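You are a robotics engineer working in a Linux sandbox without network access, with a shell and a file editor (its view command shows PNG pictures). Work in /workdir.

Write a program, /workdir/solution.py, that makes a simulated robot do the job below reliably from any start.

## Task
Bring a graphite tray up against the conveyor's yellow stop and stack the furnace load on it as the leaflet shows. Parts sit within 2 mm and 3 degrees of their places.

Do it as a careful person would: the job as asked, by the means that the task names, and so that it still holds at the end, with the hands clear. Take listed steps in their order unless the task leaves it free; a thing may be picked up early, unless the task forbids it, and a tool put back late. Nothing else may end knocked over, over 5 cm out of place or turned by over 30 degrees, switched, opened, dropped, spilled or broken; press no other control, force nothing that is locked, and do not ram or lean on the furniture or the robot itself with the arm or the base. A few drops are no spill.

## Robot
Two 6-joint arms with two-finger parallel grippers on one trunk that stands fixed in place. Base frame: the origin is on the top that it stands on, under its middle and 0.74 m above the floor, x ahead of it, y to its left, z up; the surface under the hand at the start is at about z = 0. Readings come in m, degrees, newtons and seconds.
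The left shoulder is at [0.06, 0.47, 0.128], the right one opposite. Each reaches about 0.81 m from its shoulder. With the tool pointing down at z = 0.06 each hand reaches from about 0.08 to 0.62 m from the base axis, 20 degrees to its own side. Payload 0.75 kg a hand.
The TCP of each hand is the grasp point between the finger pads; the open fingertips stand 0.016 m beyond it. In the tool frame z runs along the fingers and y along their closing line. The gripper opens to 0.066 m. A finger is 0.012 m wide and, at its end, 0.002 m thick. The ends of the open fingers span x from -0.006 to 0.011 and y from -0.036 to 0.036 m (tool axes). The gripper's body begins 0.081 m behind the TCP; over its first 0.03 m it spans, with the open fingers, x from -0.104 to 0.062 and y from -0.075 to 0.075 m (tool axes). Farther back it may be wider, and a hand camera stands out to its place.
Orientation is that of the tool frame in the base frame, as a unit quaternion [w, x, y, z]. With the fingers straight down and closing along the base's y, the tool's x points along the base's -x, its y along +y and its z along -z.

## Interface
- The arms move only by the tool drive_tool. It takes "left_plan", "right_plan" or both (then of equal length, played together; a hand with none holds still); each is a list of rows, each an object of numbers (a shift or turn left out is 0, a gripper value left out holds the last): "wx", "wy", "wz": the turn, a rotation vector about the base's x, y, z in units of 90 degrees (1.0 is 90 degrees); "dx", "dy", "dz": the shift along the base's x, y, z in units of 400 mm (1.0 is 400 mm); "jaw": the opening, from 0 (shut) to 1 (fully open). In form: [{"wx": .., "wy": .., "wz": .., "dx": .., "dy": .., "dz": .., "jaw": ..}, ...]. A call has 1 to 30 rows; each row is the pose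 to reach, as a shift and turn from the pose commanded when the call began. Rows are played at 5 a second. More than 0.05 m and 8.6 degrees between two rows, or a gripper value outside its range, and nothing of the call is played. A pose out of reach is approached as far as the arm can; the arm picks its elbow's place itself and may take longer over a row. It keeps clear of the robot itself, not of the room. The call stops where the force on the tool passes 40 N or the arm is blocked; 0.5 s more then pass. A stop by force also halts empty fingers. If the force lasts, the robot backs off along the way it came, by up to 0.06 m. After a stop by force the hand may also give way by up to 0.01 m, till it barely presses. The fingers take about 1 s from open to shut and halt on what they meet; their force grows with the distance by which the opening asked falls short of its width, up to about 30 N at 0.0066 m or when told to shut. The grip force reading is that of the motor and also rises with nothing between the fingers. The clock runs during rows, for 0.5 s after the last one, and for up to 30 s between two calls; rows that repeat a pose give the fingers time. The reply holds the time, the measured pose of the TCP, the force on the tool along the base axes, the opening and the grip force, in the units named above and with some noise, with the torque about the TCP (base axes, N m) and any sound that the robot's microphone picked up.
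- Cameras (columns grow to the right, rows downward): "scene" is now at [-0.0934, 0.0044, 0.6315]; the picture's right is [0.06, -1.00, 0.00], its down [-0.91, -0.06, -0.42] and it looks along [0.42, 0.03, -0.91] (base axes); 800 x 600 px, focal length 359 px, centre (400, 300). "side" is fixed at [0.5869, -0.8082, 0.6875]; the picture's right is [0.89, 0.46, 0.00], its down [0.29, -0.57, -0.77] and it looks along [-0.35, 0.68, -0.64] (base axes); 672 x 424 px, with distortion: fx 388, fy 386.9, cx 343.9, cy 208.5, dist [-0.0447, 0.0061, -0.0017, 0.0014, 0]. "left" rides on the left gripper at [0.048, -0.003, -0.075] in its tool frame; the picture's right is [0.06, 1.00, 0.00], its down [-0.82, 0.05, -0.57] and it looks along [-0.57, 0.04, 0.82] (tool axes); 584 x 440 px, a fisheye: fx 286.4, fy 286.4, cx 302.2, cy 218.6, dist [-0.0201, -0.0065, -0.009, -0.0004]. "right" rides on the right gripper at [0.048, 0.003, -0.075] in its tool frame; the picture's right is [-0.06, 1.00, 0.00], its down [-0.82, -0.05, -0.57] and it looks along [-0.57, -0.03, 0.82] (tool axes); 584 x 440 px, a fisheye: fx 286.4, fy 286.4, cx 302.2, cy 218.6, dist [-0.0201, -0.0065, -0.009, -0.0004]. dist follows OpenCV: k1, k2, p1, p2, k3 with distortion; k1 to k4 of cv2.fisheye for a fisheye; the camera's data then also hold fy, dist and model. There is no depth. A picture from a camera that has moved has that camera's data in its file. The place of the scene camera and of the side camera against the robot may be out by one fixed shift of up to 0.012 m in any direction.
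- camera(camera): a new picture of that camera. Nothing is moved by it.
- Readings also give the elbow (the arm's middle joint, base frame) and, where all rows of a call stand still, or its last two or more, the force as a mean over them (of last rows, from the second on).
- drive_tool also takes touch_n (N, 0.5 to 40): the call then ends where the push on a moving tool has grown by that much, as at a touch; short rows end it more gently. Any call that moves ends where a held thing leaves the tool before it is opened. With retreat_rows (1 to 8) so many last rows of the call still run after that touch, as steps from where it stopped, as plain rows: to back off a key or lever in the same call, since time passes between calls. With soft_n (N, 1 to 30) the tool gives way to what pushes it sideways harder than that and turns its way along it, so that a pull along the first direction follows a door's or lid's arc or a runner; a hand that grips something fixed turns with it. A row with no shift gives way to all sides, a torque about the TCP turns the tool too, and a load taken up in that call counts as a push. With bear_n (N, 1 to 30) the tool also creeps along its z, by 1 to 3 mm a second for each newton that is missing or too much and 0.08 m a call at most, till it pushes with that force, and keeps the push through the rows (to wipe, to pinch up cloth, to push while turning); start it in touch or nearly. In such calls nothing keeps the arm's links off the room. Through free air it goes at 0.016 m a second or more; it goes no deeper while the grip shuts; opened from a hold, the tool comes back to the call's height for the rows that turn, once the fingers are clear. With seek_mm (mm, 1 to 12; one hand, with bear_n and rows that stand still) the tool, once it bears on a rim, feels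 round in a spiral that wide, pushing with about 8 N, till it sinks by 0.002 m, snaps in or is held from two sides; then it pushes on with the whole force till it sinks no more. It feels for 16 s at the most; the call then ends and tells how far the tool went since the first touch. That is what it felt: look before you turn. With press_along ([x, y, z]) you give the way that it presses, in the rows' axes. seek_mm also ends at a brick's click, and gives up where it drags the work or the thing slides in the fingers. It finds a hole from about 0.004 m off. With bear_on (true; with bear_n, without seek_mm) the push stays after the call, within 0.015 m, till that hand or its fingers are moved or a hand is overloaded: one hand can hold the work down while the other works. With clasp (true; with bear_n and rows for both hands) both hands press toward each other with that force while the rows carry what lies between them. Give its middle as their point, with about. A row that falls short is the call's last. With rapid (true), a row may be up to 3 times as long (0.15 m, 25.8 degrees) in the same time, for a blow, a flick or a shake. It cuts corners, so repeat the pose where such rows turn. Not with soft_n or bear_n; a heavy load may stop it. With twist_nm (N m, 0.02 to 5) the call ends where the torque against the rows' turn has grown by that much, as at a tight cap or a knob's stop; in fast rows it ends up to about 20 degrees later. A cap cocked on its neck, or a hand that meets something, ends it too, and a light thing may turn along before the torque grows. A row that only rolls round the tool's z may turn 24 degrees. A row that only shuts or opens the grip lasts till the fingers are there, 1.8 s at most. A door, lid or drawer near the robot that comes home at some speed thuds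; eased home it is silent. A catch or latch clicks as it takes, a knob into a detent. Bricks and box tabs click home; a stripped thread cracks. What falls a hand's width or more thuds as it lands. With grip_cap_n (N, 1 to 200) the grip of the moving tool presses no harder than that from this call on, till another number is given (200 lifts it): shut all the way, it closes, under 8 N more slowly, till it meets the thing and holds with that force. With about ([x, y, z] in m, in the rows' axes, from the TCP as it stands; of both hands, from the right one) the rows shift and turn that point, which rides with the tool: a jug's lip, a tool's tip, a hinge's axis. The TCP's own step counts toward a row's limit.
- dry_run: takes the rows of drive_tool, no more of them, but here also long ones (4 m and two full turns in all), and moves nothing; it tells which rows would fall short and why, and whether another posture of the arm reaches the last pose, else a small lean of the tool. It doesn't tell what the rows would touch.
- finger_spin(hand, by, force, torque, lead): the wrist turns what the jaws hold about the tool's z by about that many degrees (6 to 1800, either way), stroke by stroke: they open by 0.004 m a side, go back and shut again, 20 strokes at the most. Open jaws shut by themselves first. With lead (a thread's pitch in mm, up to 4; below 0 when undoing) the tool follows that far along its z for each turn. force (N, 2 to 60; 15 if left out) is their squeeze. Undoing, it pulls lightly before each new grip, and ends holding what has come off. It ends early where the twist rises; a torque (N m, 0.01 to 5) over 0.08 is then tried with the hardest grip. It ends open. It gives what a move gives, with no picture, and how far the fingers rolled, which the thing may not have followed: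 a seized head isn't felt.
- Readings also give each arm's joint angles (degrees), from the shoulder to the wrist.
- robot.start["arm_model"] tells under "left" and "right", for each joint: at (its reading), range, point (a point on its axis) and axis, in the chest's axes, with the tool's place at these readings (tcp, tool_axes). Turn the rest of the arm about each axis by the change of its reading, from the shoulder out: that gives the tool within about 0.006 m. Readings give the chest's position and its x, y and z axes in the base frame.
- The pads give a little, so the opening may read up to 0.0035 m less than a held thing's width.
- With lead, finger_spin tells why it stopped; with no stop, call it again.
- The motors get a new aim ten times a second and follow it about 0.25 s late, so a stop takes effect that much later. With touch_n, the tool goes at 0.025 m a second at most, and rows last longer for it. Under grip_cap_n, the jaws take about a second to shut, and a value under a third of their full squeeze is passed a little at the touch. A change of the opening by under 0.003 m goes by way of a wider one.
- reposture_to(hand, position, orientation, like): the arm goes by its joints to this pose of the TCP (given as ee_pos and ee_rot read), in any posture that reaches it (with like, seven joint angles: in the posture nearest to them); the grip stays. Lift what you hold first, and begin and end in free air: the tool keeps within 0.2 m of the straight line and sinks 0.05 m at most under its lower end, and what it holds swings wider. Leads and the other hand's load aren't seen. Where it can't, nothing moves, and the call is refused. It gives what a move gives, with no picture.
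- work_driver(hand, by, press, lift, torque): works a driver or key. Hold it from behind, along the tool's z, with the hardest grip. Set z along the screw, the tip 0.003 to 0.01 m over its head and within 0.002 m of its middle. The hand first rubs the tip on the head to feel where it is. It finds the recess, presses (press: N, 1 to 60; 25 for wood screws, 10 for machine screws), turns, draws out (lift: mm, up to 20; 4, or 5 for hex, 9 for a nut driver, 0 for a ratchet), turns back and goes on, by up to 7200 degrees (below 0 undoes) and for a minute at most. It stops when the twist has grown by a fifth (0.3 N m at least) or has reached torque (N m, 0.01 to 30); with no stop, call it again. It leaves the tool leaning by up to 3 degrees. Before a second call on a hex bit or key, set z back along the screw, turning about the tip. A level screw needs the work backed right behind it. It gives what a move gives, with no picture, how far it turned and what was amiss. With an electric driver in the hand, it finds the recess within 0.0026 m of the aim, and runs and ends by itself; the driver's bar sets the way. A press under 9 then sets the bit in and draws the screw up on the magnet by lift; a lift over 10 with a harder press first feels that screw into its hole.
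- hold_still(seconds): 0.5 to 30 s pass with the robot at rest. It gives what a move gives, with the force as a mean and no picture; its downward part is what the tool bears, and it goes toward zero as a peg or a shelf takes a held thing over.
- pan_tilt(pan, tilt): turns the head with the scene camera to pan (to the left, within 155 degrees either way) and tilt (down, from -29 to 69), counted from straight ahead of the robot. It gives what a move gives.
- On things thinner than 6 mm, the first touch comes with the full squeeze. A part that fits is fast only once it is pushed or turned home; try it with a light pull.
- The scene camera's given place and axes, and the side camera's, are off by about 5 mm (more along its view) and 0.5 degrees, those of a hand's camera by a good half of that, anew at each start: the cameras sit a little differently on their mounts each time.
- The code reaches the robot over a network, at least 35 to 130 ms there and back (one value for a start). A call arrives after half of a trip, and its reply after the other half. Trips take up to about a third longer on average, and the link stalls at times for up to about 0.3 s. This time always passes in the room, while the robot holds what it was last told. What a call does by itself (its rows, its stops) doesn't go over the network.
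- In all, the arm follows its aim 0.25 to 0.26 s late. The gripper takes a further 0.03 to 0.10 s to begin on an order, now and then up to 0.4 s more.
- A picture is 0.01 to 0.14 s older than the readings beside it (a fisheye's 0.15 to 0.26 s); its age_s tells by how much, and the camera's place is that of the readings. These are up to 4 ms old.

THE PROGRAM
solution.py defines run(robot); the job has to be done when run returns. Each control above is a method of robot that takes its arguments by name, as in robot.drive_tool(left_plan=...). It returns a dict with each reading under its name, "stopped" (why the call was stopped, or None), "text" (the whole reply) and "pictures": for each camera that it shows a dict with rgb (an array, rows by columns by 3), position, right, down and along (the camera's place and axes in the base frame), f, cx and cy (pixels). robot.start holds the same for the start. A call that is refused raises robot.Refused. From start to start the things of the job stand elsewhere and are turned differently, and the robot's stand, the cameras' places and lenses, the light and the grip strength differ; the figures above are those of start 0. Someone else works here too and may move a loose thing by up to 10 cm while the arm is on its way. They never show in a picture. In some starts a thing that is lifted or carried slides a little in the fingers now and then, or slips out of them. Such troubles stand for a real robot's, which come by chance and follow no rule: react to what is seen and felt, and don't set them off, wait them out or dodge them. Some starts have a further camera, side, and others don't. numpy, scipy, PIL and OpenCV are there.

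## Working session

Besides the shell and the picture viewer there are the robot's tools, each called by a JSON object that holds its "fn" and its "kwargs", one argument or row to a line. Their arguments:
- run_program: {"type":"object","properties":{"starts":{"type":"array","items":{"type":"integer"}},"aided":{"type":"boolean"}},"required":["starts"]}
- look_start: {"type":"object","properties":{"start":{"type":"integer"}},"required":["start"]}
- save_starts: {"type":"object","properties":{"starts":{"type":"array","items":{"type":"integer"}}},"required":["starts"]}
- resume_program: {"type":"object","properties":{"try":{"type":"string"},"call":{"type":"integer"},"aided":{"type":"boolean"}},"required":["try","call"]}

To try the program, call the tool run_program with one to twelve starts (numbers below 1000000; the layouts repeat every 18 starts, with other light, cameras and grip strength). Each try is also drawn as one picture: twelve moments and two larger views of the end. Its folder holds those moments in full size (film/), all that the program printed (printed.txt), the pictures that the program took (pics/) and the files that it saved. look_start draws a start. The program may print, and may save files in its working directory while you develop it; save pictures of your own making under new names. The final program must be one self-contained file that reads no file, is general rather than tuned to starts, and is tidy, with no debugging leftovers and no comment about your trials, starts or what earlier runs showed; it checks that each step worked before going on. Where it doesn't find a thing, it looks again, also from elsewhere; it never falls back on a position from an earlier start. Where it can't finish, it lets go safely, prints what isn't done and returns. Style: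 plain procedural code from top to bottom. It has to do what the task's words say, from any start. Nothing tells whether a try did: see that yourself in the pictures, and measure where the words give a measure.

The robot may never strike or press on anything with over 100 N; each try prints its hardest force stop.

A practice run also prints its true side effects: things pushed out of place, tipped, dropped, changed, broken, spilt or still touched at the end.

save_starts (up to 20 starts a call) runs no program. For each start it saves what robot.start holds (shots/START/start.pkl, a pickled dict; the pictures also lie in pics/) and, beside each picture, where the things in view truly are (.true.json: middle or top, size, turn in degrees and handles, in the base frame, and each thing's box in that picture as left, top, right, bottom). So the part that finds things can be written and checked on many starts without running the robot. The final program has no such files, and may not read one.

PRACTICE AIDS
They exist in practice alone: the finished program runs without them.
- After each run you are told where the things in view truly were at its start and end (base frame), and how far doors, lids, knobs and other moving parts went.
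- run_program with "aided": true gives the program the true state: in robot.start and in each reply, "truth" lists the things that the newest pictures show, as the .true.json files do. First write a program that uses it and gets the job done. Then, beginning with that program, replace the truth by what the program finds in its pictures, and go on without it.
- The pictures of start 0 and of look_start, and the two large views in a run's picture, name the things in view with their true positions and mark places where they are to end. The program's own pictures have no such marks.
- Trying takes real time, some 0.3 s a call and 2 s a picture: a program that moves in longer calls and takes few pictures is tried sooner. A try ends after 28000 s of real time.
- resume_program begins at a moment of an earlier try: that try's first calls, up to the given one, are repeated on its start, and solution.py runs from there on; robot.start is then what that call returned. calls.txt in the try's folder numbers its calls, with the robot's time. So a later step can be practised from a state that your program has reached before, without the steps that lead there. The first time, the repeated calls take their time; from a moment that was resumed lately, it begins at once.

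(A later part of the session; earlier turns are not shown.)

{"fn": "run_program", "kwargs": {
  "starts": [3000,3001,3002,3003,3004,3005,3006,3007,3008,3009,3010,3011]
}}

```text
start 3000: the program ran to its end; ended at 1324 s after 682 calls; force stops 0; side effects: none; picture: runs/037_start3000/film.png
truly, at the start (base frame, m): pocketed graphite tray middle [0.3, 0.115, 0.06], turned -89.0 degrees; pocketed graphite tray middle [0.3, 0.398, 0.06], turned -91.0 degrees; thick iron ring middle [0.073, -0.224, 0.007], turned -72.0 degrees; flanged iron bush middle [0.158, -0.038, 0.011], turned -174.0 degrees; thick iron ring middle [0.197, -0.315, 0.007], turned -3.0 degrees; flanged iron bush middle [0.361, -0.176, 0.011], turned 70.0 degrees; thick iron ring middle [0.24, -0.396, 0.007], turned -81.0 degrees; flanged iron bush middle [0.554, -0.16, 0.011], turned 36.0 degrees; thick iron ring middle [0.195, -0.154, 0.007], turned -49.0 degrees; flanged iron bush middle [0.135, -0.319, 0.011], turned -31.0 degrees; thick iron ring middle [0.213, -0.254, 0.007], turned 144.0 degrees; flanged iron bush middle [0.339, -0.303, 0.011], turned -83.0 degrees; thick iron ring middle [0.283, -0.296, 0.007], turned 158.0 degrees; flanged iron bush middle [0.36, -0.357, 0.011], turned -47.0 degrees; ceramic post middle [0.492, -0.324, 0.02], turned 153.0 degrees; ceramic post middle [0.489, -0.094, 0.02], turned 55.0 degrees
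truly, at the end (base frame, m): 
Setback: the right arm was stopped (stopped in row 11 (right hand): the held thing left the tool; the commanded pose is now the measured one).
Setback: the right arm was stopped (stopped in row 10 (right hand): the held thing left the tool; the commanded pose is now the measured one).
Setback: the right arm was stopped (stopped in row 9 (right hand): the held thing left the tool; the commanded pose is now the measured one).
The load is stacked against the stop.

start 3001: the program ran to its end; ended at 972 s after 539 calls; force stops 0; side effects: none; picture: runs/037_start3001/film.png
truly, at the start (base frame, m): pocketed graphite tray middle [0.3, 0.115, 0.06], turned -89.0 degrees; pocketed graphite tray middle [0.3, 0.398, 0.06], turned -91.0 degrees; thick iron ring middle [0.098, 0.011, 0.007], turned 66.0 degrees; flanged iron bush middle [0.182, -0.166, 0.011], turned 0.0 degrees; thick iron ring middle [0.158, -0.308, 0.007], turned 51.0 degrees; flanged iron bush middle [0.302, -0.438, 0.011], turned 173.0 degrees; thick iron ring middle [0.236, -0.226, 0.007], turned -15.0 degrees; flanged iron bush middle [0.344, -0.493, 0.011], turned 47.0 degrees; thick iron ring middle [0.398, -0.24, 0.007], turned 49.0 degrees; flanged iron bush middle [0.422, 0.1, 0.011], turned -72.0 degrees; thick iron ring middle [0.239, -0.283, 0.007], turned -175.0 degrees; flanged iron bush middle [0.129, -0.23, 0.011], turned 64.0 degrees; thick iron ring middle [0.399, -0.3, 0.007], turned 150.0 degrees; flanged iron bush middle [0.213, -0.482, 0.011], turned -157.0 degrees; ceramic post middle [0.433, -0.492, 0.02], turned 47.0 degrees; ceramic post middle [0.522, -0.384, 0.02], turned -4.0 degrees
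truly, at the end (base frame, m): pocketed graphite tray middle [0.299, 0.03, 0.06], turned -90.0 degrees; pocketed graphite tray middle [0.3, 0.03, 0.098], turned -90.0 degrees; thick iron ring middle [0.347, 0.088, 0.057], turned 29.0 degrees; flanged iron bush middle [0.252, 0.089, 0.099], turned 0.0 degrees; thick iron ring middle [0.252, -0.029, 0.057], turned 59.0 degrees; flanged iron bush middle [0.348, -0.028, 0.099], turned -143.0 degrees; flanged iron bush middle [0.348, 0.028, 0.099], turned 107.0 degrees; thick iron ring middle [0.347, -0.029, 0.057], turned 65.0 degrees; flanged iron bush middle [0.348, 0.088, 0.099], turned -125.0 degrees; thick iron ring middle [0.252, 0.029, 0.057], turned -150.0 degrees; flanged iron bush middle [0.252, 0.03, 0.099], turned 57.0 degrees; thick iron ring middle [0.252, 0.087, 0.057], turned -148.0 degrees; flanged iron bush middle [0.251, -0.03, 0.099], turned -135.0 degrees; ceramic post middle [0.365, 0.134, 0.07], turned 168.0 degrees; ceramic post middle [0.234, 0.133, 0.07], turned 57.0 degrees; ceramic post middle [0.234, -0.075, 0.07], turned 29.0 degrees
The load is stacked against the stop.

start 3002: the program ran to its end; ended at 1143 s after 607 calls; force stops 0; side effects: none; picture: runs/037_start3002/film.png
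truly, at the start (base frame, m): pocketed graphite tray middle [0.302, 0.121, 0.06], turned -89.0 degrees; pocketed graphite tray middle [0.3, 0.398, 0.06], turned -91.0 degrees; thick iron ring middle [0.083, -0.087, 0.007], turned -101.0 degrees; flanged iron bush middle [0.258, -0.382, 0.011], turned -112.0 degrees; thick iron ring middle [0.151, -0.131, 0.007], turned 180.0 degrees; flanged iron bush middle [0.172, -0.021, 0.011], turned -38.0 degrees; thick iron ring middle [0.221, -0.314, 0.007], turned -77.0 degrees; flanged iron bush middle [0.567, -0.25, 0.011], turned 120.0 degrees; thick iron ring middle [0.263, -0.192, 0.007], turned -161.0 degrees; flanged iron bush middle [0.381, -0.363, 0.011], turned 110.0 degrees; thick iron ring middle [0.316, -0.274, 0.007], turned -178.0 degrees; flanged iron bush middle [0.566, -0.316, 0.011], turned 59.0 degrees; thick iron ring middle [0.368, -0.218, 0.007], turned -34.0 degrees; flanged iron bush middle [0.141, -0.227, 0.011], turned -30.0 degrees; ceramic post middle [0.305, -0.134, 0.02], turned -151.0 degrees; ceramic post middle [0.445, -0.123, 0.02], turned -114.0 degrees
truly, at the end (base frame, m): pocketed graphite tray middle [0.299, 0.029, 0.06], turned -90.0 degrees; pocketed graphite tray middle [0.299, 0.029, 0.098], turned -90.0 degrees; thick iron ring middle [0.346, 0.088, 0.057], turned -115.0 degrees; flanged iron bush middle [0.252, -0.029, 0.099], turned -68.0 degrees; thick iron ring middle [0.348, 0.031, 0.057], turned 164.0 degrees; flanged iron bush middle [0.347, 0.087, 0.099], turned -96.0 degrees; thick iron ring middle [0.347, -0.029, 0.057], turned -70.0 degrees; flanged iron bush middle [0.251, 0.028, 0.099], turned 174.0 degrees; thick iron ring middle [0.25, 0.028, 0.057],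 turned -138.0 degrees; flanged iron bush middle [0.348, 0.029, 0.099], turned 156.0 degrees; thick iron ring middle [0.252, 0.087, 0.057], turned -140.0 degrees; flanged iron bush middle [0.251, 0.088, 0.099], turned 107.0 degrees; thick iron ring middle [0.251, -0.029, 0.057], turned 3.0 degrees; flanged iron bush middle [0.347, -0.03, 0.099], turned -56.0 degrees; ceramic post middle [0.233, 0.133, 0.07], turned -158.0 degrees; ceramic post middle [0.365, 0.133, 0.07], turned 172.0 degrees
Setback: the ring is no longer where it was.
The load is stacked against the stop.

start 3003: the program ran to its end; ended at 980 s after 531 calls; force stops 0; side effects: none; picture: runs/037_start3003/film.png
truly, at the start (base frame, m): pocketed graphite tray middle [0.3, 0.115, 0.06], turned -89.0 degrees; pocketed graphite tray middle [0.3, 0.398, 0.06], turned -91.0 degrees; thick iron ring middle [0.345, -0.2, 0.007], turned 81.0 degrees; flanged iron bush middle [0.077, -0.278, 0.011], turned 59.0 degrees; thick iron ring middle [0.258, -0.197, 0.007], turned 20.0 degrees; flanged iron bush middle [0.525, -0.222, 0.011], turned -51.0 degrees; thick iron ring middle [0.189, -0.271, 0.007], turned -114.0 degrees; flanged iron bush middle [0.145, -0.2, 0.011], turned -122.0 degrees; thick iron ring middle [0.396, -0.142, 0.007], turned -40.0 degrees; flanged iron bush middle [0.385, -0.5, 0.011], turned 110.0 degrees; thick iron ring middle [0.412, -0.212, 0.007], turned -127.0 degrees; flanged iron bush middle [0.464, -0.379, 0.011], turned 131.0 degrees; thick iron ring middle [0.369, -0.369, 0.007], turned 173.0 degrees; flanged iron bush middle [0.423, -0.301, 0.011], turned 143.0 degrees; ceramic post middle [0.11, 0.022, 0.02], turned 143.0 degrees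; ceramic post middle [0.597, -0.387, 0.02], turned 68.0 degrees
truly, at the end (base frame, m): pocketed graphite tray middle [0.299, 0.029, 0.06], turned -90.0 degrees; pocketed graphite tray middle [0.299, 0.029, 0.098], turned -90.0 degrees; thick iron ring middle [0.348, 0.087, 0.057], turned 105.0 degrees; flanged iron bush middle [0.251, -0.03, 0.099], turned 51.0 degrees; thick iron ring middle [0.348, 0.03, 0.057], turned 19.0 degrees; flanged iron bush middle [0.349, 0.087, 0.099], turned -19.0 degrees; thick iron ring middle [0.346, -0.029, 0.057], turned -113.0 degrees; flanged iron bush middle [0.348, 0.03, 0.099], turned -136.0 degrees; thick iron ring middle [0.251, -0.029, 0.057], turned -73.0 degrees; flanged iron bush middle [0.251, 0.028, 0.099], turned 177.0 degrees; thick iron ring middle [0.251, 0.029, 0.057], turned -103.0 degrees; flanged iron bush middle [0.252, 0.088, 0.099], turned -169.0 degrees; flanged iron bush middle [0.347, -0.028, 0.099], turned 170.0 degrees; ceramic post middle [0.365, 0.133, 0.07], turned 106.0 degrees; ceramic post middle [0.234, 0.133, 0.07], turned 129.0 degrees; ceramic post middle [0.365, -0.075, 0.07], turned -142.0 degrees
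The load is stacked against the stop.

start 3004: the program ran to its end; ended at 908 s after 491 calls; force stops 0; side effects: none; picture: runs/037_start3004/film.png
truly, at the start (base frame, m): pocketed graphite tray middle [0.3, 0.065, 0.06], turned -89.0 degrees; pocketed graphite tray middle [0.3, 0.348, 0.06], turned -91.0 degrees; thick iron ring middle [0.257, -0.312, 0.007], turned 30.0 degrees; flanged iron bush middle [0.11, -0.122, 0.011], turned -87.0 degrees; thick iron ring middle [0.131, -0.3, 0.007], turned -17.0 degrees; flanged iron bush middle [0.421, -0.401, 0.011], turned -13.0 degrees; thick iron ring middle [0.208, -0.405, 0.007], turned -103.0 degrees; flanged iron bush middle [0.287, -0.454, 0.011], turned 63.0 degrees; thick iron ring middle [0.161, -0.202, 0.007], turned -84.0 degrees; flanged iron bush middle [0.226, -0.25, 0.011], turned 9.0 degrees; thick iron ring middle [0.359, -0.315, 0.007], turned -13.0 degrees; flanged iron bush middle [0.329, -0.234, 0.011], turned -156.0 degrees; thick iron ring middle [0.291, -0.394, 0.007], turned -162.0 degrees; flanged iron bush middle [0.436, -0.077, 0.011], turned 167.0 degrees; ceramic post middle [0.47, -0.182, 0.02], turned 72.0 degrees; ceramic post middle [0.405, -0.252, 0.02], turned -176.0 degrees
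truly, at the end (base frame, m): pocketed graphite tray middle [0.299, -0.02, 0.06], turned -90.0 degrees; pocketed graphite tray middle [0.299, -0.021, 0.098], turned -90.0 degrees; thick iron ring middle [0.347, -0.02, 0.057], turned 45.0 degrees; flanged iron bush middle [0.347, -0.08, 0.099], turned -121.0 degrees; thick iron ring middle [0.348, -0.078, 0.057], turned -32.0 degrees; flanged iron bush middle [0.252, 0.038, 0.099], turned 38.0 degrees; thick iron ring middle [0.251, -0.079, 0.057], turned -66.0 degrees; flanged iron bush middle [0.252, -0.02, 0.099], turned 131.0 degrees; thick iron ring middle [0.252, 0.038, 0.057], turned -85.0 degrees; flanged iron bush middle [0.347, -0.02, 0.099], turned 9.0 degrees; thick iron ring middle [0.347, 0.037, 0.057], turned 16.0 degrees; flanged iron bush middle [0.348, 0.037, 0.099], turned -142.0 degrees; thick iron ring middle [0.251, -0.021, 0.057], turned -109.0 degrees; flanged iron bush middle [0.252, -0.08, 0.099], turned -126.0 degrees; ceramic post middle [0.234, -0.124, 0.07], turned 94.0 degrees; ceramic post middle [0.364, 0.083, 0.07], turned -146.0 degrees
Setback: the bush is no longer where it was.
The load is stacked against the stop.

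start 3005: the program ran to its end; ended at 1327 s after 674 calls; force stops 0; side effects: none; picture: runs/037_start3005/film.png
truly, at the start (base frame, m): pocketed graphite tray middle [0.3, 0.115, 0.06], turned -89.0 degrees; pocketed graphite tray middle [0.3, 0.398, 0.06], turned -91.0 degrees; thick iron ring middle [0.061, -0.089, 0.007], turned -127.0 degrees; flanged iron bush middle [0.559, -0.122, 0.011], turned -44.0 degrees; thick iron ring middle [0.048, -0.193, 0.007], turned 4.0 degrees; flanged iron bush middle [0.56, -0.339, 0.011], turned -133.0 degrees; thick iron ring middle [0.201, -0.354, 0.007], turned 93.0 degrees; flanged iron bush middle [0.252, -0.297, 0.011], turned -17.0 degrees; thick iron ring middle [0.347, -0.189, 0.007], turned 148.0 degrees; flanged iron bush middle [0.355, -0.388, 0.011], turned 3.0 degrees; thick iron ring middle [0.23, -0.16, 0.007], turned -178.0 degrees; flanged iron bush middle [0.472, -0.4, 0.011], turned -93.0 degrees; thick iron ring middle [0.313, -0.293, 0.007], turned -14.0 degrees; flanged iron bush middle [0.089, -0.347, 0.011], turned 107.0 degrees; ceramic post middle [0.449, -0.28, 0.02], turned 122.0 degrees; ceramic post middle [0.309, -0.47, 0.02], turned -114.0 degrees
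truly, at the end (base frame, m): pocketed graphite tray middle [0.299, 0.03, 0.06], turned -90.0 degrees; pocketed graphite tray middle [0.299, 0.03, 0.098], turned -90.0 degrees; thick iron ring middle [0.252, -0.03, 0.057], turned -37.0 degrees; flanged iron bush middle [0.251, 0.088, 0.099], turned -5.0 degrees; thick iron ring middle [0.251, 0.029, 0.057], turned -19.0 degrees; flanged iron bush middle [0.346, 0.088, 0.099], turned -85.0 degrees; thick iron ring middle [0.347, -0.029, 0.057], turned 26.0 degrees; flanged iron bush middle [0.251, 0.03, 0.099], turned 6.0 degrees; thick iron ring middle [0.251, 0.087, 0.057], turned 171.0 degrees; flanged iron bush middle [0.347, 0.029, 0.099], turned 48.0 degrees; thick iron ring middle [0.348, 0.089, 0.057], turned -163.0 degrees; flanged iron bush middle [0.348, -0.028, 0.099], turned -40.0 degrees; thick iron ring middle [0.347, 0.03, 0.057], turned 15.0 degrees; flanged iron bush middle [0.251, -0.029, 0.099], turned 30.0 degrees; ceramic post middle [0.233, 0.134, 0.07], turned 167.0 degrees; ceramic post middle [0.364, 0.134, 0.07], turned -9.0 degrees
Setback: the tray cannot be made out.
The load is stacked against the stop.

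start 3006: the program ran to its end; ended at 955 s after 514 calls; force stops 0; side effects: none; picture: runs/037_start3006/film.png
truly, at the start (base frame, m): pocketed graphite tray middle [0.3, 0.115, 0.06], turned -89.0 degrees; pocketed graphite tray middle [0.3, 0.398, 0.06], turned -91.0 degrees; thick iron ring middle [0.259, -0.205, 0.007], turned -65.0 degrees; flanged iron bush middle [0.482, -0.214, 0.011], turned -36.0 degrees; thick iron ring middle [0.132, -0.152, 0.007], turned 174.0 degrees; flanged iron bush middle [0.133, -0.36, 0.011], turned 28.0 degrees; thick iron ring middle [0.241, -0.386, 0.007], turned -3.0 degrees; flanged iron bush middle [0.524, -0.361, 0.011], turned 65.0 degrees; thick iron ring middle [0.382, -0.226, 0.007], turned 37.0 degrees; flanged iron bush middle [0.475, -0.48, 0.011], turned -104.0 degrees; thick iron ring middle [0.411, -0.164, 0.007], turned 154.0 degrees; flanged iron bush middle [0.156, -0.229, 0.011], turned -54.0 degrees; thick iron ring middle [0.374, -0.313, 0.007], turned 77.0 degrees; flanged iron bush middle [0.434, -0.37, 0.011], turned -7.0 degrees; ceramic post middle [0.318, -0.312, 0.02], turned -16.0 degrees; ceramic post middle [0.318, -0.37, 0.02], turned -54.0 degrees
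truly, at the end (base frame, m): pocketed graphite tray middle [0.301, 0.03, 0.06], turned -90.0 degrees; pocketed graphite tray middle [0.3, 0.029, 0.098], turned -90.0 degrees; flanged iron bush middle [0.253, 0.028, 0.099], turned -6.0 degrees; thick iron ring middle [0.348, 0.088, 0.057], turned -156.0 degrees; flanged iron bush middle [0.252, -0.029, 0.099], turned 109.0 degrees; thick iron ring middle [0.253, -0.029, 0.057], turned 33.0 degrees; flanged iron bush middle [0.253, 0.087, 0.099], turned 124.0 degrees; thick iron ring middle [0.253, 0.029, 0.057], turned 58.0 degrees; flanged iron bush middle [0.347, 0.028, 0.099], turned -48.0 degrees; thick iron ring middle [0.349, -0.03, 0.057], turned 138.0 degrees; flanged iron bush middle [0.349, -0.029, 0.099], turned -77.0 degrees; thick iron ring middle [0.253, 0.087, 0.057], turned 121.0 degrees; flanged iron bush middle [0.348, 0.087, 0.099], turned 38.0 degrees; ceramic post middle [0.366, 0.134, 0.07], turned 65.0 degrees; ceramic post middle [0.367, -0.075, 0.07], turned -17.0 degrees; ceramic post middle [0.235, -0.075, 0.07], turned -61.0 degrees
The load is stacked against the stop.

start 3007: the program ran to its end; ended at 1166 s after 603 calls; force stops 0; side effects: none; picture: runs/037_start3007/film.png
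truly, at the start (base frame, m): pocketed graphite tray middle [0.301, 0.131, 0.06], turned -90.0 degrees; pocketed graphite tray middle [0.3, 0.398, 0.06], turned -91.0 degrees; thick iron ring middle [0.111, -0.181, 0.007], turned -156.0 degrees; flanged iron bush middle [0.407, -0.139, 0.011], turned -103.0 degrees; thick iron ring middle [0.227, -0.298, 0.007], turned 14.0 degrees; flanged iron bush middle [0.553, -0.199, 0.011], turned -36.0 degrees; thick iron ring middle [0.164, -0.341, 0.007], turned 158.0 degrees; flanged iron bush middle [0.141, -0.079, 0.011], turned 13.0 degrees; thick iron ring middle [0.339, -0.176, 0.007], turned -91.0 degrees; flanged iron bush middle [0.43, -0.28, 0.011], turned 25.0 degrees; thick iron ring middle [0.251, -0.242, 0.007], turned -174.0 degrees; flanged iron bush middle [0.42, -0.014, 0.011], turned -117.0 degrees; thick iron ring middle [0.322, -0.251, 0.007], turned -130.0 degrees; flanged iron bush middle [0.174, -0.401, 0.011], turned -168.0 degrees; ceramic post middle [0.378, -0.302, 0.02], turned 89.0 degrees; ceramic post middle [0.323, -0.437, 0.02], turned 31.0 degrees
truly, at the end (base frame, m): pocketed graphite tray middle [0.3, 0.029, 0.06], turned -90.0 degrees; pocketed graphite tray middle [0.301, 0.029, 0.098], turned -90.0 degrees; thick iron ring middle [0.347, 0.028, 0.057], turned -176.0 degrees; flanged iron bush middle [0.348, -0.029, 0.099], turned -164.0 degrees; thick iron ring middle [0.349, -0.028, 0.057], turned 22.0 degrees; flanged iron bush middle [0.348, 0.029, 0.099], turned -16.0 degrees; thick iron ring middle [0.252, -0.03, 0.057], turned 173.0 degrees; flanged iron bush middle [0.348, 0.087, 0.099], turned 48.0 degrees; thick iron ring middle [0.349, 0.089, 0.057], turned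 -76.0 degrees; flanged iron bush middle [0.251, 0.029, 0.099], turned 71.0 degrees; flanged iron bush middle [0.251, 0.085, 0.099], turned -41.0 degrees; thick iron ring middle [0.253, 0.03, 0.057], turned -101.0 degrees; flanged iron bush middle [0.252, -0.03, 0.099], turned 155.0 degrees; ceramic post middle [0.235, -0.075, 0.07], turned 135.0 degrees; ceramic post middle [0.366, -0.075, 0.07], turned 106.0 degrees; ceramic post middle [0.366, 0.133, 0.07], turned 18.0 degrees
Setback: the right arm was stopped (stopped in row 12 (right hand): the held thing left the tool; the commanded pose is now the measured one).
Setback: the right arm was stopped (stopped in row 12 (right hand): the held thing left the tool; the commanded pose is now the measured one).
The load is stacked against the stop.

start 3008: the program ran to its end; ended at 976 s after 515 calls; force stops 0; side effects: none; picture: runs/037_start3008/film.png
truly, at the start (base frame, m): pocketed graphite tray middle [0.3, 0.115, 0.06], turned -89.0 degrees; pocketed graphite tray middle [0.3, 0.398, 0.06], turned -91.0 degrees; thick iron ring middle [0.164, -0.165, 0.007], turned -174.0 degrees; flanged iron bush middle [0.571, -0.225, 0.011], turned -143.0 degrees; thick iron ring middle [0.127, -0.242, 0.007], turned -179.0 degrees; flanged iron bush middle [0.292, -0.408, 0.011], turned 163.0 degrees; thick iron ring middle [0.26, -0.287, 0.007], turned -168.0 degrees; flanged iron bush middle [0.521, -0.304, 0.011], turned 30.0 degrees; thick iron ring middle [0.387, -0.189, 0.007], turned -68.0 degrees; flanged iron bush middle [0.349, -0.49, 0.011], turned -112.0 degrees; thick iron ring middle [0.295, -0.159, 0.007], turned -37.0 degrees; flanged iron bush middle [0.548, -0.125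, 0.011], turned -28.0 degrees; thick iron ring middle [0.466, -0.341, 0.007], turned 75.0 degrees; flanged iron bush middle [0.094, -0.145, 0.011], turned 109.0 degrees; ceramic post middle [0.245, -0.129, 0.02], turned -69.0 degrees; ceramic post middle [0.392, -0.138, 0.02], turned 55.0 degrees
truly, at the end (base frame, m): pocketed graphite tray middle [0.3, 0.03, 0.06], turned -90.0 degrees; pocketed graphite tray middle [0.3, 0.029, 0.098], turned -90.0 degrees; thick iron ring middle [0.349, 0.029, 0.057], turned 163.0 degrees; flanged iron bush middle [0.348, 0.028, 0.099], turned -97.0 degrees; thick iron ring middle [0.348, -0.028, 0.057], turned 158.0 degrees; flanged iron bush middle [0.348, -0.03, 0.099], turned -160.0 degrees; thick iron ring middle [0.252, 0.03, 0.057], turned -146.0 degrees; flanged iron bush middle [0.252, 0.088, 0.099], turned 83.0 degrees; thick iron ring middle [0.252, 0.088, 0.057], turned -45.0 degrees; flanged iron bush middle [0.252, 0.029, 0.099], turned -41.0 degrees; thick iron ring middle [0.251, -0.029, 0.057], turned -67.0 degrees; flanged iron bush middle [0.252, -0.029, 0.099], turned 61.0 degrees; flanged iron bush middle [0.348, 0.086, 0.099], turned 132.0 degrees; ceramic post middle [0.234, -0.074, 0.07], turned -90.0 degrees; ceramic post middle [0.235, 0.134, 0.07], turned 48.0 degrees; ceramic post middle [0.365, 0.134, 0.07], turned 28.0 degrees
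The load is stacked against the stop.

start 3009: the program ran to its end; ended at 1048 s after 566 calls; force stops 0; side effects: none; picture: runs/037_start3009/film.png
truly, at the start (base frame, m): pocketed graphite tray middle [0.3, 0.115, 0.06], turned -89.0 degrees; pocketed graphite tray middle [0.3, 0.398, 0.06], turned -91.0 degrees; thick iron ring middle [0.048, -0.081, 0.007], turned -106.0 degrees; flanged iron bush middle [0.169, 0.15, 0.011], turned 71.0 degrees; thick iron ring middle [0.177, -0.225, 0.007], turned -144.0 degrees; flanged iron bush middle [0.353, -0.226, 0.011], turned 31.0 degrees; thick iron ring middle [0.191, -0.392, 0.007], turned -3.0 degrees; flanged iron bush middle [0.61, -0.364, 0.011], turned -179.0 degrees; thick iron ring middle [0.241, -0.219, 0.007], turned -96.0 degrees; flanged iron bush middle [0.612, -0.293, 0.011], turned -81.0 degrees; thick iron ring middle [0.22, -0.157, 0.007], turned -163.0 degrees; flanged iron bush middle [0.55, -0.208, 0.011], turned -109.0 degrees; thick iron ring middle [0.265, -0.355, 0.007], turned -149.0 degrees; flanged iron bush middle [0.566, -0.153, 0.011], turned -66.0 degrees; ceramic post middle [0.373, -0.316, 0.02], turned -64.0 degrees; ceramic post middle [0.31, -0.147, 0.02], turned -92.0 degrees
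truly, at the end (base frame, m): pocketed graphite tray middle [0.3, 0.03, 0.06], turned -90.0 degrees; pocketed graphite tray middle [0.299, 0.029, 0.098], turned -90.0 degrees; thick iron ring middle [0.252, -0.03, 0.057], turned -144.0 degrees; flanged iron bush middle [0.346, 0.088, 0.099], turned 19.0 degrees; thick iron ring middle [0.252, 0.087, 0.057], turned -145.0 degrees; flanged iron bush middle [0.25, 0.03, 0.099], turned 54.0 degrees; thick iron ring middle [0.346, -0.03, 0.057], turned -71.0 degrees; flanged iron bush middle [0.348, 0.029, 0.099], turned -134.0 degrees; thick iron ring middle [0.347, 0.029, 0.057], turned -108.0 degrees; flanged iron bush middle [0.347, -0.029, 0.099], turned -20.0 degrees; thick iron ring middle [0.347, 0.087, 0.057], turned -158.0 degrees; flanged iron bush middle [0.252, 0.089, 0.099], turned -70.0 degrees; thick iron ring middle [0.251, 0.03, 0.057], turned -104.0 degrees; flanged iron bush middle [0.25, -0.029, 0.099], turned -44.0 degrees; ceramic post middle [0.365, 0.134, 0.07], turned 18.0 degrees; ceramic post middle [0.365, -0.075, 0.07], turned -115.0 degrees
Setback: the ring has been moved.
Setback: the tray cannot be made out.
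The load is stacked against the stop.

start 3010: the program ran to its end; ended at 1225 s after 631 calls; force stops 0; side effects: none; picture: runs/037_start3010/film.png
truly, at the start (base frame, m): pocketed graphite tray middle [0.3, 0.165, 0.06], turned -89.0 degrees; pocketed graphite tray middle [0.3, 0.448, 0.06], turned -91.0 degrees; thick iron ring middle [0.226, -0.187, 0.007], turned 127.0 degrees; flanged iron bush middle [0.408, -0.176, 0.011], turned -10.0 degrees; thick iron ring middle [0.106, -0.076, 0.007], turned -85.0 degrees; flanged iron bush middle [0.429, -0.242, 0.011], turned 94.0 degrees; thick iron ring middle [0.109, -0.269, 0.007], turned 20.0 degrees; flanged iron bush middle [0.322, -0.391, 0.011], turned 65.0 degrees; thick iron ring middle [0.327, -0.088, 0.007], turned 112.0 degrees; flanged iron bush middle [0.484, -0.035, 0.011], turned 13.0 degrees; thick iron ring middle [0.347, -0.21, 0.007], turned -175.0 degrees; flanged iron bush middle [0.324, -0.445, 0.011], turned -178.0 degrees; thick iron ring middle [0.283, -0.158, 0.007], turned 35.0 degrees; flanged iron bush middle [0.479, -0.098, 0.011], turned -55.0 degrees; ceramic post middle [0.478, -0.409, 0.02], turned 112.0 degrees; ceramic post middle [0.164, 0.018, 0.02], turned -38.0 degrees
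truly, at the end (base frame, m): pocketed graphite tray middle [0.3, 0.079, 0.06], turned -90.0 degrees; pocketed graphite tray middle [0.3, 0.08, 0.098], turned -90.0 degrees; thick iron ring middle [0.348, 0.08, 0.057], turned 143.0 degrees; flanged iron bush middle [0.251, 0.022, 0.099], turned 71.0 degrees; thick iron ring middle [0.349, 0.136, 0.057], turned -69.0 degrees; flanged iron bush middle [0.348, 0.08, 0.099], turned 136.0 degrees; thick iron ring middle [0.253, 0.022, 0.057], turned 20.0 degrees; flanged iron bush middle [0.348, 0.022, 0.099], turned 112.0 degrees; thick iron ring middle [0.348, 0.021, 0.057], turned 86.0 degrees; flanged iron bush middle [0.252, 0.081, 0.099], turned 29.0 degrees; thick iron ring middle [0.252, 0.137, 0.057], turned -149.0 degrees; flanged iron bush middle [0.347, 0.138, 0.099], turned -76.0 degrees; thick iron ring middle [0.252, 0.08, 0.057], turned 60.0 degrees; flanged iron bush middle [0.253, 0.138, 0.099], turned -28.0 degrees; ceramic post middle [0.235, 0.184, 0.07], turned -158.0 degrees; ceramic post middle [0.366, 0.184, 0.07], turned -82.0 degrees
Setback: the right arm was stopped (stopped in row 11 (right hand): the held thing left the tool; the commanded pose is now the measured one).
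The load is stacked against the stop.

start 3011: the program ran to its end; ended at 1173 s after 635 calls; force stops 0; side effects: none; picture: runs/037_start3011/film.png
truly, at the start (base frame, m): pocketed graphite tray middle [0.3, 0.065, 0.06], turned -89.0 degrees; pocketed graphite tray middle [0.3, 0.348, 0.06], turned -91.0 degrees; thick iron ring middle [0.135, -0.171, 0.007], turned -69.0 degrees; flanged iron bush middle [0.414, -0.27, 0.011], turned 44.0 degrees; thick iron ring middle [0.168, -0.284, 0.007], turned -144.0 degrees; flanged iron bush middle [0.551, -0.517, 0.011], turned 25.0 degrees; thick iron ring middle [0.133, -0.347, 0.007], turned -61.0 degrees; flanged iron bush middle [0.438, -0.382, 0.011], turned 80.0 degrees; thick iron ring middle [0.259, -0.202, 0.007], turned -161.0 degrees; flanged iron bush middle [0.433, 0.05, 0.011], turned 90.0 degrees; thick iron ring middle [0.302, -0.267, 0.007], turned 154.0 degrees; flanged iron bush middle [0.1, -0.049, 0.011], turned 160.0 degrees; thick iron ring middle [0.298, -0.388, 0.007], turned 29.0 degrees; flanged iron bush middle [0.202, -0.355, 0.011], turned 108.0 degrees; ceramic post middle [0.233, -0.536, 0.02], turned -36.0 degrees; ceramic post middle [0.308, -0.471, 0.02], turned -60.0 degrees
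truly, at the end (base frame, m): 
Setback: the ring is no longer where it was.
Setback: the right arm was stopped (stopped in row 20 (right hand): the held thing left the tool; the commanded pose is now the measured one).
Setback: the ring cannot be made out in the fingers.
Setback: the right arm was stopped (stopped in row 1 (right hand): the held thing left the tool; the commanded pose is now the measured one).
The load is stacked against the stop.
```

View /workdir/runs/037_start3000/film.png

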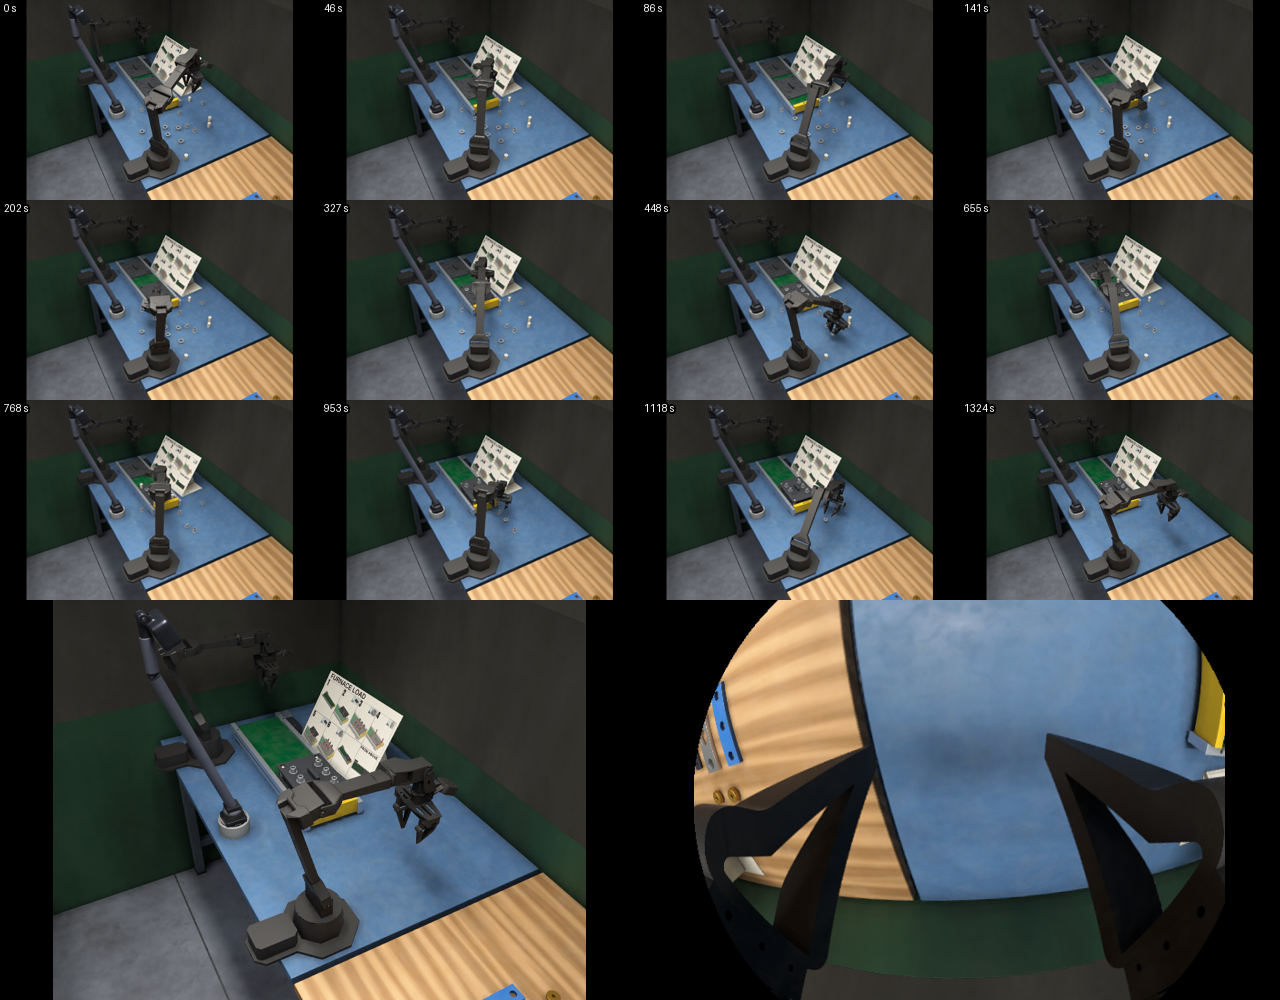

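View /workdir/runs/037_start3011/film.png

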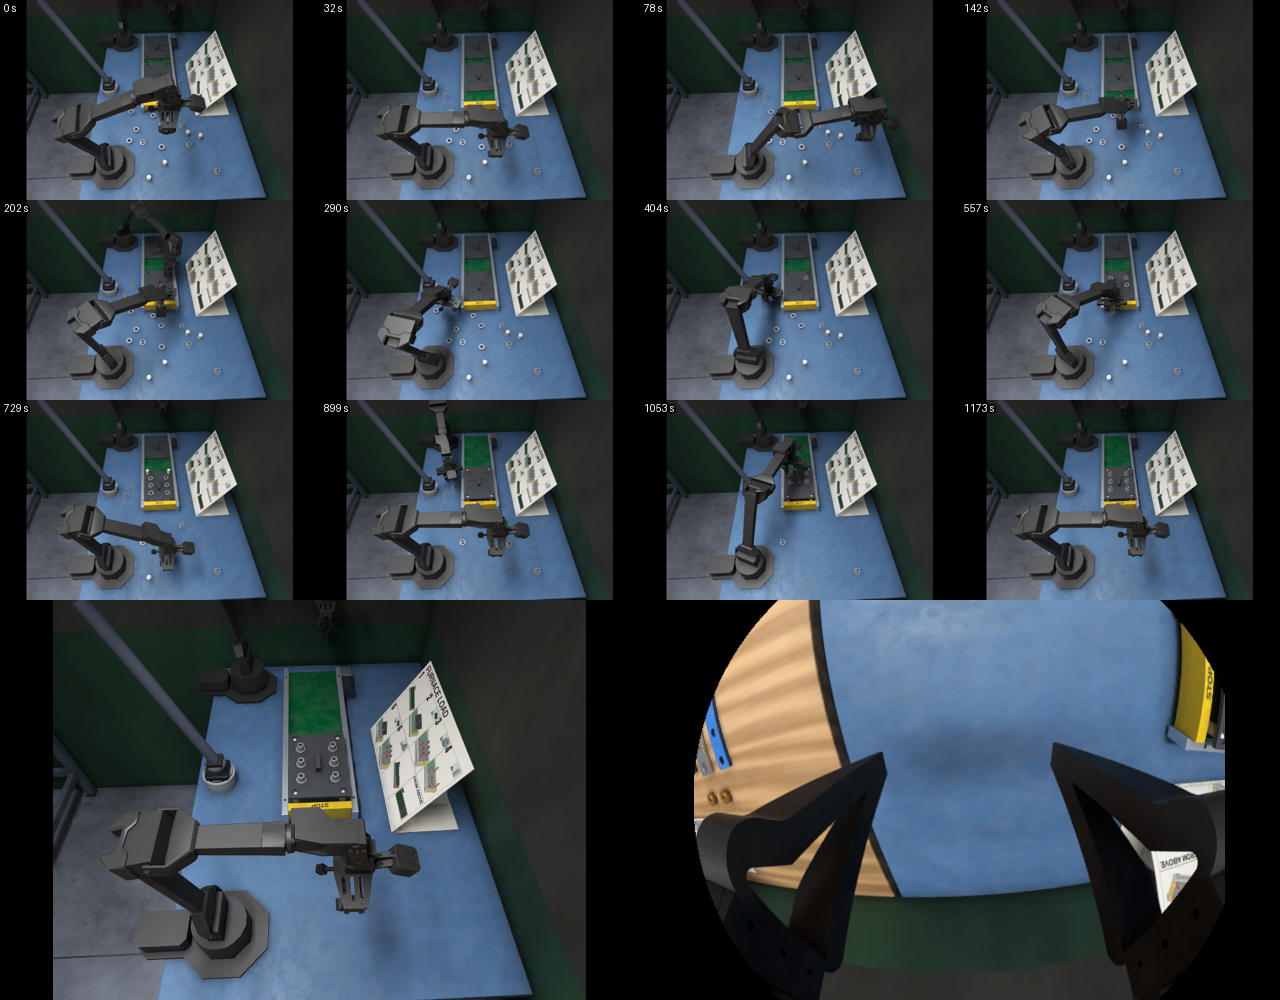

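```bash
cd /workdir; for s in 3000 3011 3007; do echo == $s; ls runs/037_start$s; ls runs/037_start$s/film; ls runs/037_start$s/pics | tail -8; tail -12 runs/037_start$s/calls.txt | cut -c1-200; done
```

```text
== 3000
calls.txt
film
film.png
pics
printed.txt
solution.py
00_0s.png
01_46s.png
02_86s.png
03_141s.png
04_202s.png
05_327s.png
06_448s.png
07_655s.png
08_768s.png
09_953s.png
10_1118s.png
11_1324s.png
733_right.json
733_right.png
735_right.json
735_right.png
737_right.json
737_right.png
741_right.json
741_right.png
671 1302.8 s camera
672 1304.8 s drive_tool
673 1305.0 s camera
674 1306.8 s drive_tool
675 1306.9 s camera
676 1309.1 s drive_tool
677 1309.2 s camera
678 1316.0 s drive_tool
679 1317.4 s drive_tool
680 1317.5 s camera
681 1319.1 s drive_tool
682 1324.3 s drive_tool
== 3011
calls.txt
film
film.png
pics
printed.txt
solution.py
00_0s.png
01_32s.png
02_78s.png
03_142s.png
04_202s.png
05_290s.png
06_404s.png
07_557s.png
08_729s.png
09_899s.png
10_1053s.png
11_1173s.png
682_right.json
682_right.png
684_right.json
684_right.png
686_right.json
686_right.png
689_right.json
689_right.png
624 1150.1 s camera
625 1151.8 s drive_tool
626 1151.9 s camera
627 1155.1 s drive_tool
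628 1155.1 s camera
629 1158.5 s drive_tool
630 1158.6 s camera
631 1165.3 s drive_tool
632 1166.1 s drive_tool
633 1166.2 s camera
634 1167.7 s drive_tool
635 1172.7 s drive_tool
== 3007
calls.txt
film
film.png
pics
printed.txt
solution.py
00_0s.png
01_34s.png
02_79s.png
03_125s.png
04_184s.png
05_258s.png
06_400s.png
07_559s.png
08_733s.png
09_864s.png
10_1009s.png
11_1166s.png
650_right.json
650_right.png
652_right.json
652_right.png
654_right.json
654_right.png
657_right.json
657_right.png
592 1147.0 s drive_tool
593 1148.2 s drive_tool
594 1148.2 s camera
595 1150.1 s drive_tool
596 1150.2 s camera
597 1152.0 s drive_tool
598 1152.0 s camera
599 1158.9 s drive_tool
600 1159.9 s drive_tool
601 1159.9 s camera
602 1161.5 s drive_tool
603 1166.4 s drive_tool
```

```bash
cd /workdir; python - <<'E'
import glob,cv2,numpy as np
rows=[]
for s in (3000,3011):
    fs=sorted(glob.glob(f'runs/037_start{s}/pics/*.png'))
    print(s,len(fs),[f.split('/')[-1] for f in fs[-12:]], set(f.split('_')[-1] for f in fs))
    ims=[cv2.resize(cv2.imread(f),(584,440)) for f in fs[-4:-1]]
    rows.append(np.hstack(ims))
cv2.imwrite('tmp/end037.png',np.vstack(rows))
E
```

```text
3000 202 ['705_left.png', '709_left.png', '714_left.png', '716_left.png', '721_left.png', '725_left.png', '728_right.png', '731_right.png', '733_right.png', '735_right.png', '737_right.png', '741_right.png'] {'side.png', 'scene.png', 'right.png', 'left.png'}
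3011 190 ['653_right.png', '656_right.png', '661_right.png', '663_right.png', '670_right.png', '674_right.png', '677_right.png', '680_right.png', '682_right.png', '684_right.png', '686_right.png', '689_right.png'] {'side.png', 'scene.png', 'right.png', 'left.png'}
```

View /workdir/tmp/end037.png

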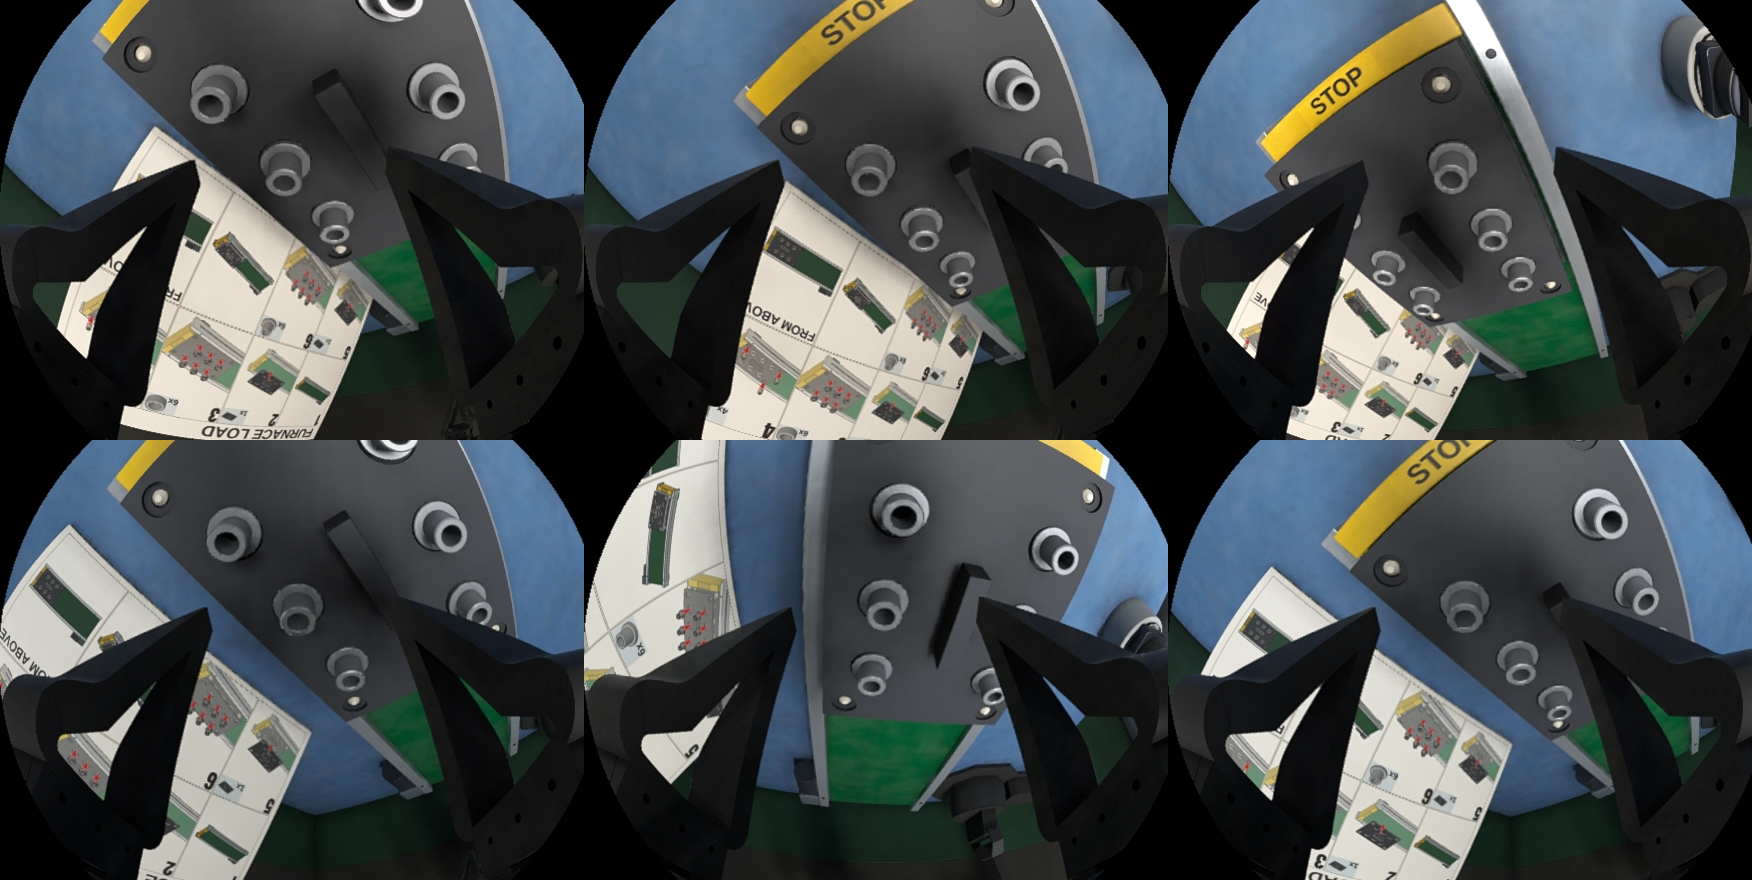

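```bash
cd /workdir; cat > solution.py <<'E'
def run(robot):
    seen = {}
    for camera in ("scene", "side", "left", "right"):
        try:
            reply = robot.camera(camera=camera)
        except robot.Refused:
            continue
        print(camera, str(reply.get("truth"))[:60], len(reply.get("truth") or []))
        for thing in reply.get("truth") or []:
            seen[str(thing.get("name")) + str(thing.get("middle"))] = 1
    print(*sorted(seen), sep="\n")
E
cat > tmp/t037.py <<'E'
import numpy as np
D={
3001:((299,30),(300,30),[(347,88),(252,-29),(347,-29),(252,29),(252,87)],[(252,89),(348,-28),(348,28),(348,88),(252,30),(251,-30)],[(365,134),(234,133),(234,-75)]),
3002:((299,29),(299,29),[(346,88),(348,31),(347,-29),(250,28),(252,87),(251,-29)],[(252,-29),(347,87),(251,28),(348,29),(251,88),(347,-30)],[(233,133),(365,133)]),
3003:((299,29),(299,29),[(348,87),(348,30),(346,-29),(251,-29),(251,29)],[(251,-30),(349,87),(348,30),(251,28),(252,88),(347,-28)],[(365,133),(234,133),(365,-75)]),
3004:((299,-20),(299,-21),[(347,-20),(348,-78),(251,-79),(252,38),(347,37),(251,-21)],[(347,-80),(252,38),(252,-20),(347,-20),(348,37),(252,-80)],[(234,-124),(364,83)]),
3005:((299,30),(299,30),[(252,-30),(251,29),(347,-29),(251,87),(348,89),(347,30)],[(251,88),(346,88),(251,30),(347,29),(348,-28),(251,-29)],[(233,134),(364,134)]),
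3006:((301,30),(300,29),[(348,88),(253,-29),(253,29),(349,-30),(253,87)],[(253,28),(252,-29),(253,87),(347,28),(349,-29),(348,87)],[(366,134),(367,-75),(235,-75)]),
3007:((300,29),(301,29),[(347,28),(349,-28),(252,-30),(349,89),(253,30)],[(348,-29),(348,29),(348,87),(251,29),(251,85),(252,-30)],[(235,-75),(366,-75),(366,133)]),
3008:((300,30),(300,29),[(349,29),(348,-28),(252,30),(252,88),(251,-29)],[(348,28),(348,-30),(252,88),(252,29),(252,-29),(348,86)],[(234,-74),(235,134),(365,134)]),
3009:((300,30),(299,29),[(252,-30),(252,87),(346,-30),(347,29),(347,87),(251,30)],[(346,88),(250,30),(348,29),(347,-29),(252,89),(250,-29)],[(365,134),(365,-75)]),
3010:((300,79),(300,80),[(348,80),(349,136),(253,22),(348,21),(252,137),(252,80)],[(251,22),(348,80),(348,22),(252,81),(347,138),(253,138)],[(235,184),(366,184)]),
}
P=np.array([(x,y) for y in (58,0,-58) for x in (48,-48)]); S=np.array([(x,y) for y in (104,-104) for x in (66,-66)])
def off(pts,base,nom):
    r=np.array(pts)-base; i=np.linalg.norm(r[:,None]-nom,axis=2).argmin(1); assert len(set(i))==len(i); return r-nom[i]
for s,(lo,up,R,B,Q) in D.items():
    o=[off(R,lo,P),off(Q,lo,S),off(B,up,P),off(B,lo,P)]
    print(s,'upper',np.subtract(up,lo),*[f'{n} {np.linalg.norm(x,axis=1).max():.1f}' for n,x in zip(('ring','post','bush','bush/lower'),o)])
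E
python tmp/t037.py; ls shots | head -3; python - <<'E'
import glob,json
f=sorted(glob.glob('/workdir/shots/*/**/*.true.json',recursive=True))[:1]
print(f, open(f[0]).read()[:600] if f else '')
E
```

```text
3001 upper [1 0] ring 1.4 post 1.4 bush 2.2 bush/lower 2.2
3002 upper [0 0] ring 2.2 post 0.0 bush 1.0 bush/lower 1.0
3003 upper [0 0] ring 1.4 post 1.0 bush 2.0 bush/lower 2.0
3004 upper [ 0 -1] ring 1.0 post 1.4 bush 1.4 bush/lower 2.2
3005 upper [0 0] ring 2.2 post 1.0 bush 1.0 bush/lower 1.0
3006 upper [-1 -1] ring 2.0 post 1.0 bush 1.4 bush/lower 2.8
3007 upper [1 0] ring 2.2 post 1.0 bush 2.8 bush/lower 2.2
3008 upper [ 0 -1] ring 1.4 post 1.0 bush 1.0 bush/lower 2.0
3009 upper [-1 -1] ring 2.8 post 1.4 bush 2.2 bush/lower 2.2
3010 upper [0 1] ring 1.4 post 1.4 bush 1.0 bush/lower 2.0
0
1
10
['/workdir/shots/0/pics/000_left.true.json'] {"time_s": 0.0, "things": [{"name": "pocketed graphite tray", "centre": [0.3, 0.115, 0.06], "size": [0.245, 0.17, 0.027], "yaw": -89.0, "tilt": 0, "foot_top_z": [0.046, 0.073], "handles": [[0.3, 0.115, 0.064]], "box": [271, 14, 538, 207]}, {"name": "pocketed graphite tray", "centre": [0.3, 0.398, 0.06], "size": [0.245, 0.17, 0.027], "yaw": -91.0, "tilt": 0, "foot_top_z": [0.046, 0.073], "handles": [[0.3, 0.398, 0.064]], "box": [485, 83, 609, 226]}, {"name": "thick iron ring", "centre": [0.259, -0.205, 0.007], "size": [0.03, 0.03, 0.014], "yaw": -65.0, "tilt": 0, "foot_top_z": [0.0, 0.014], "bo
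```

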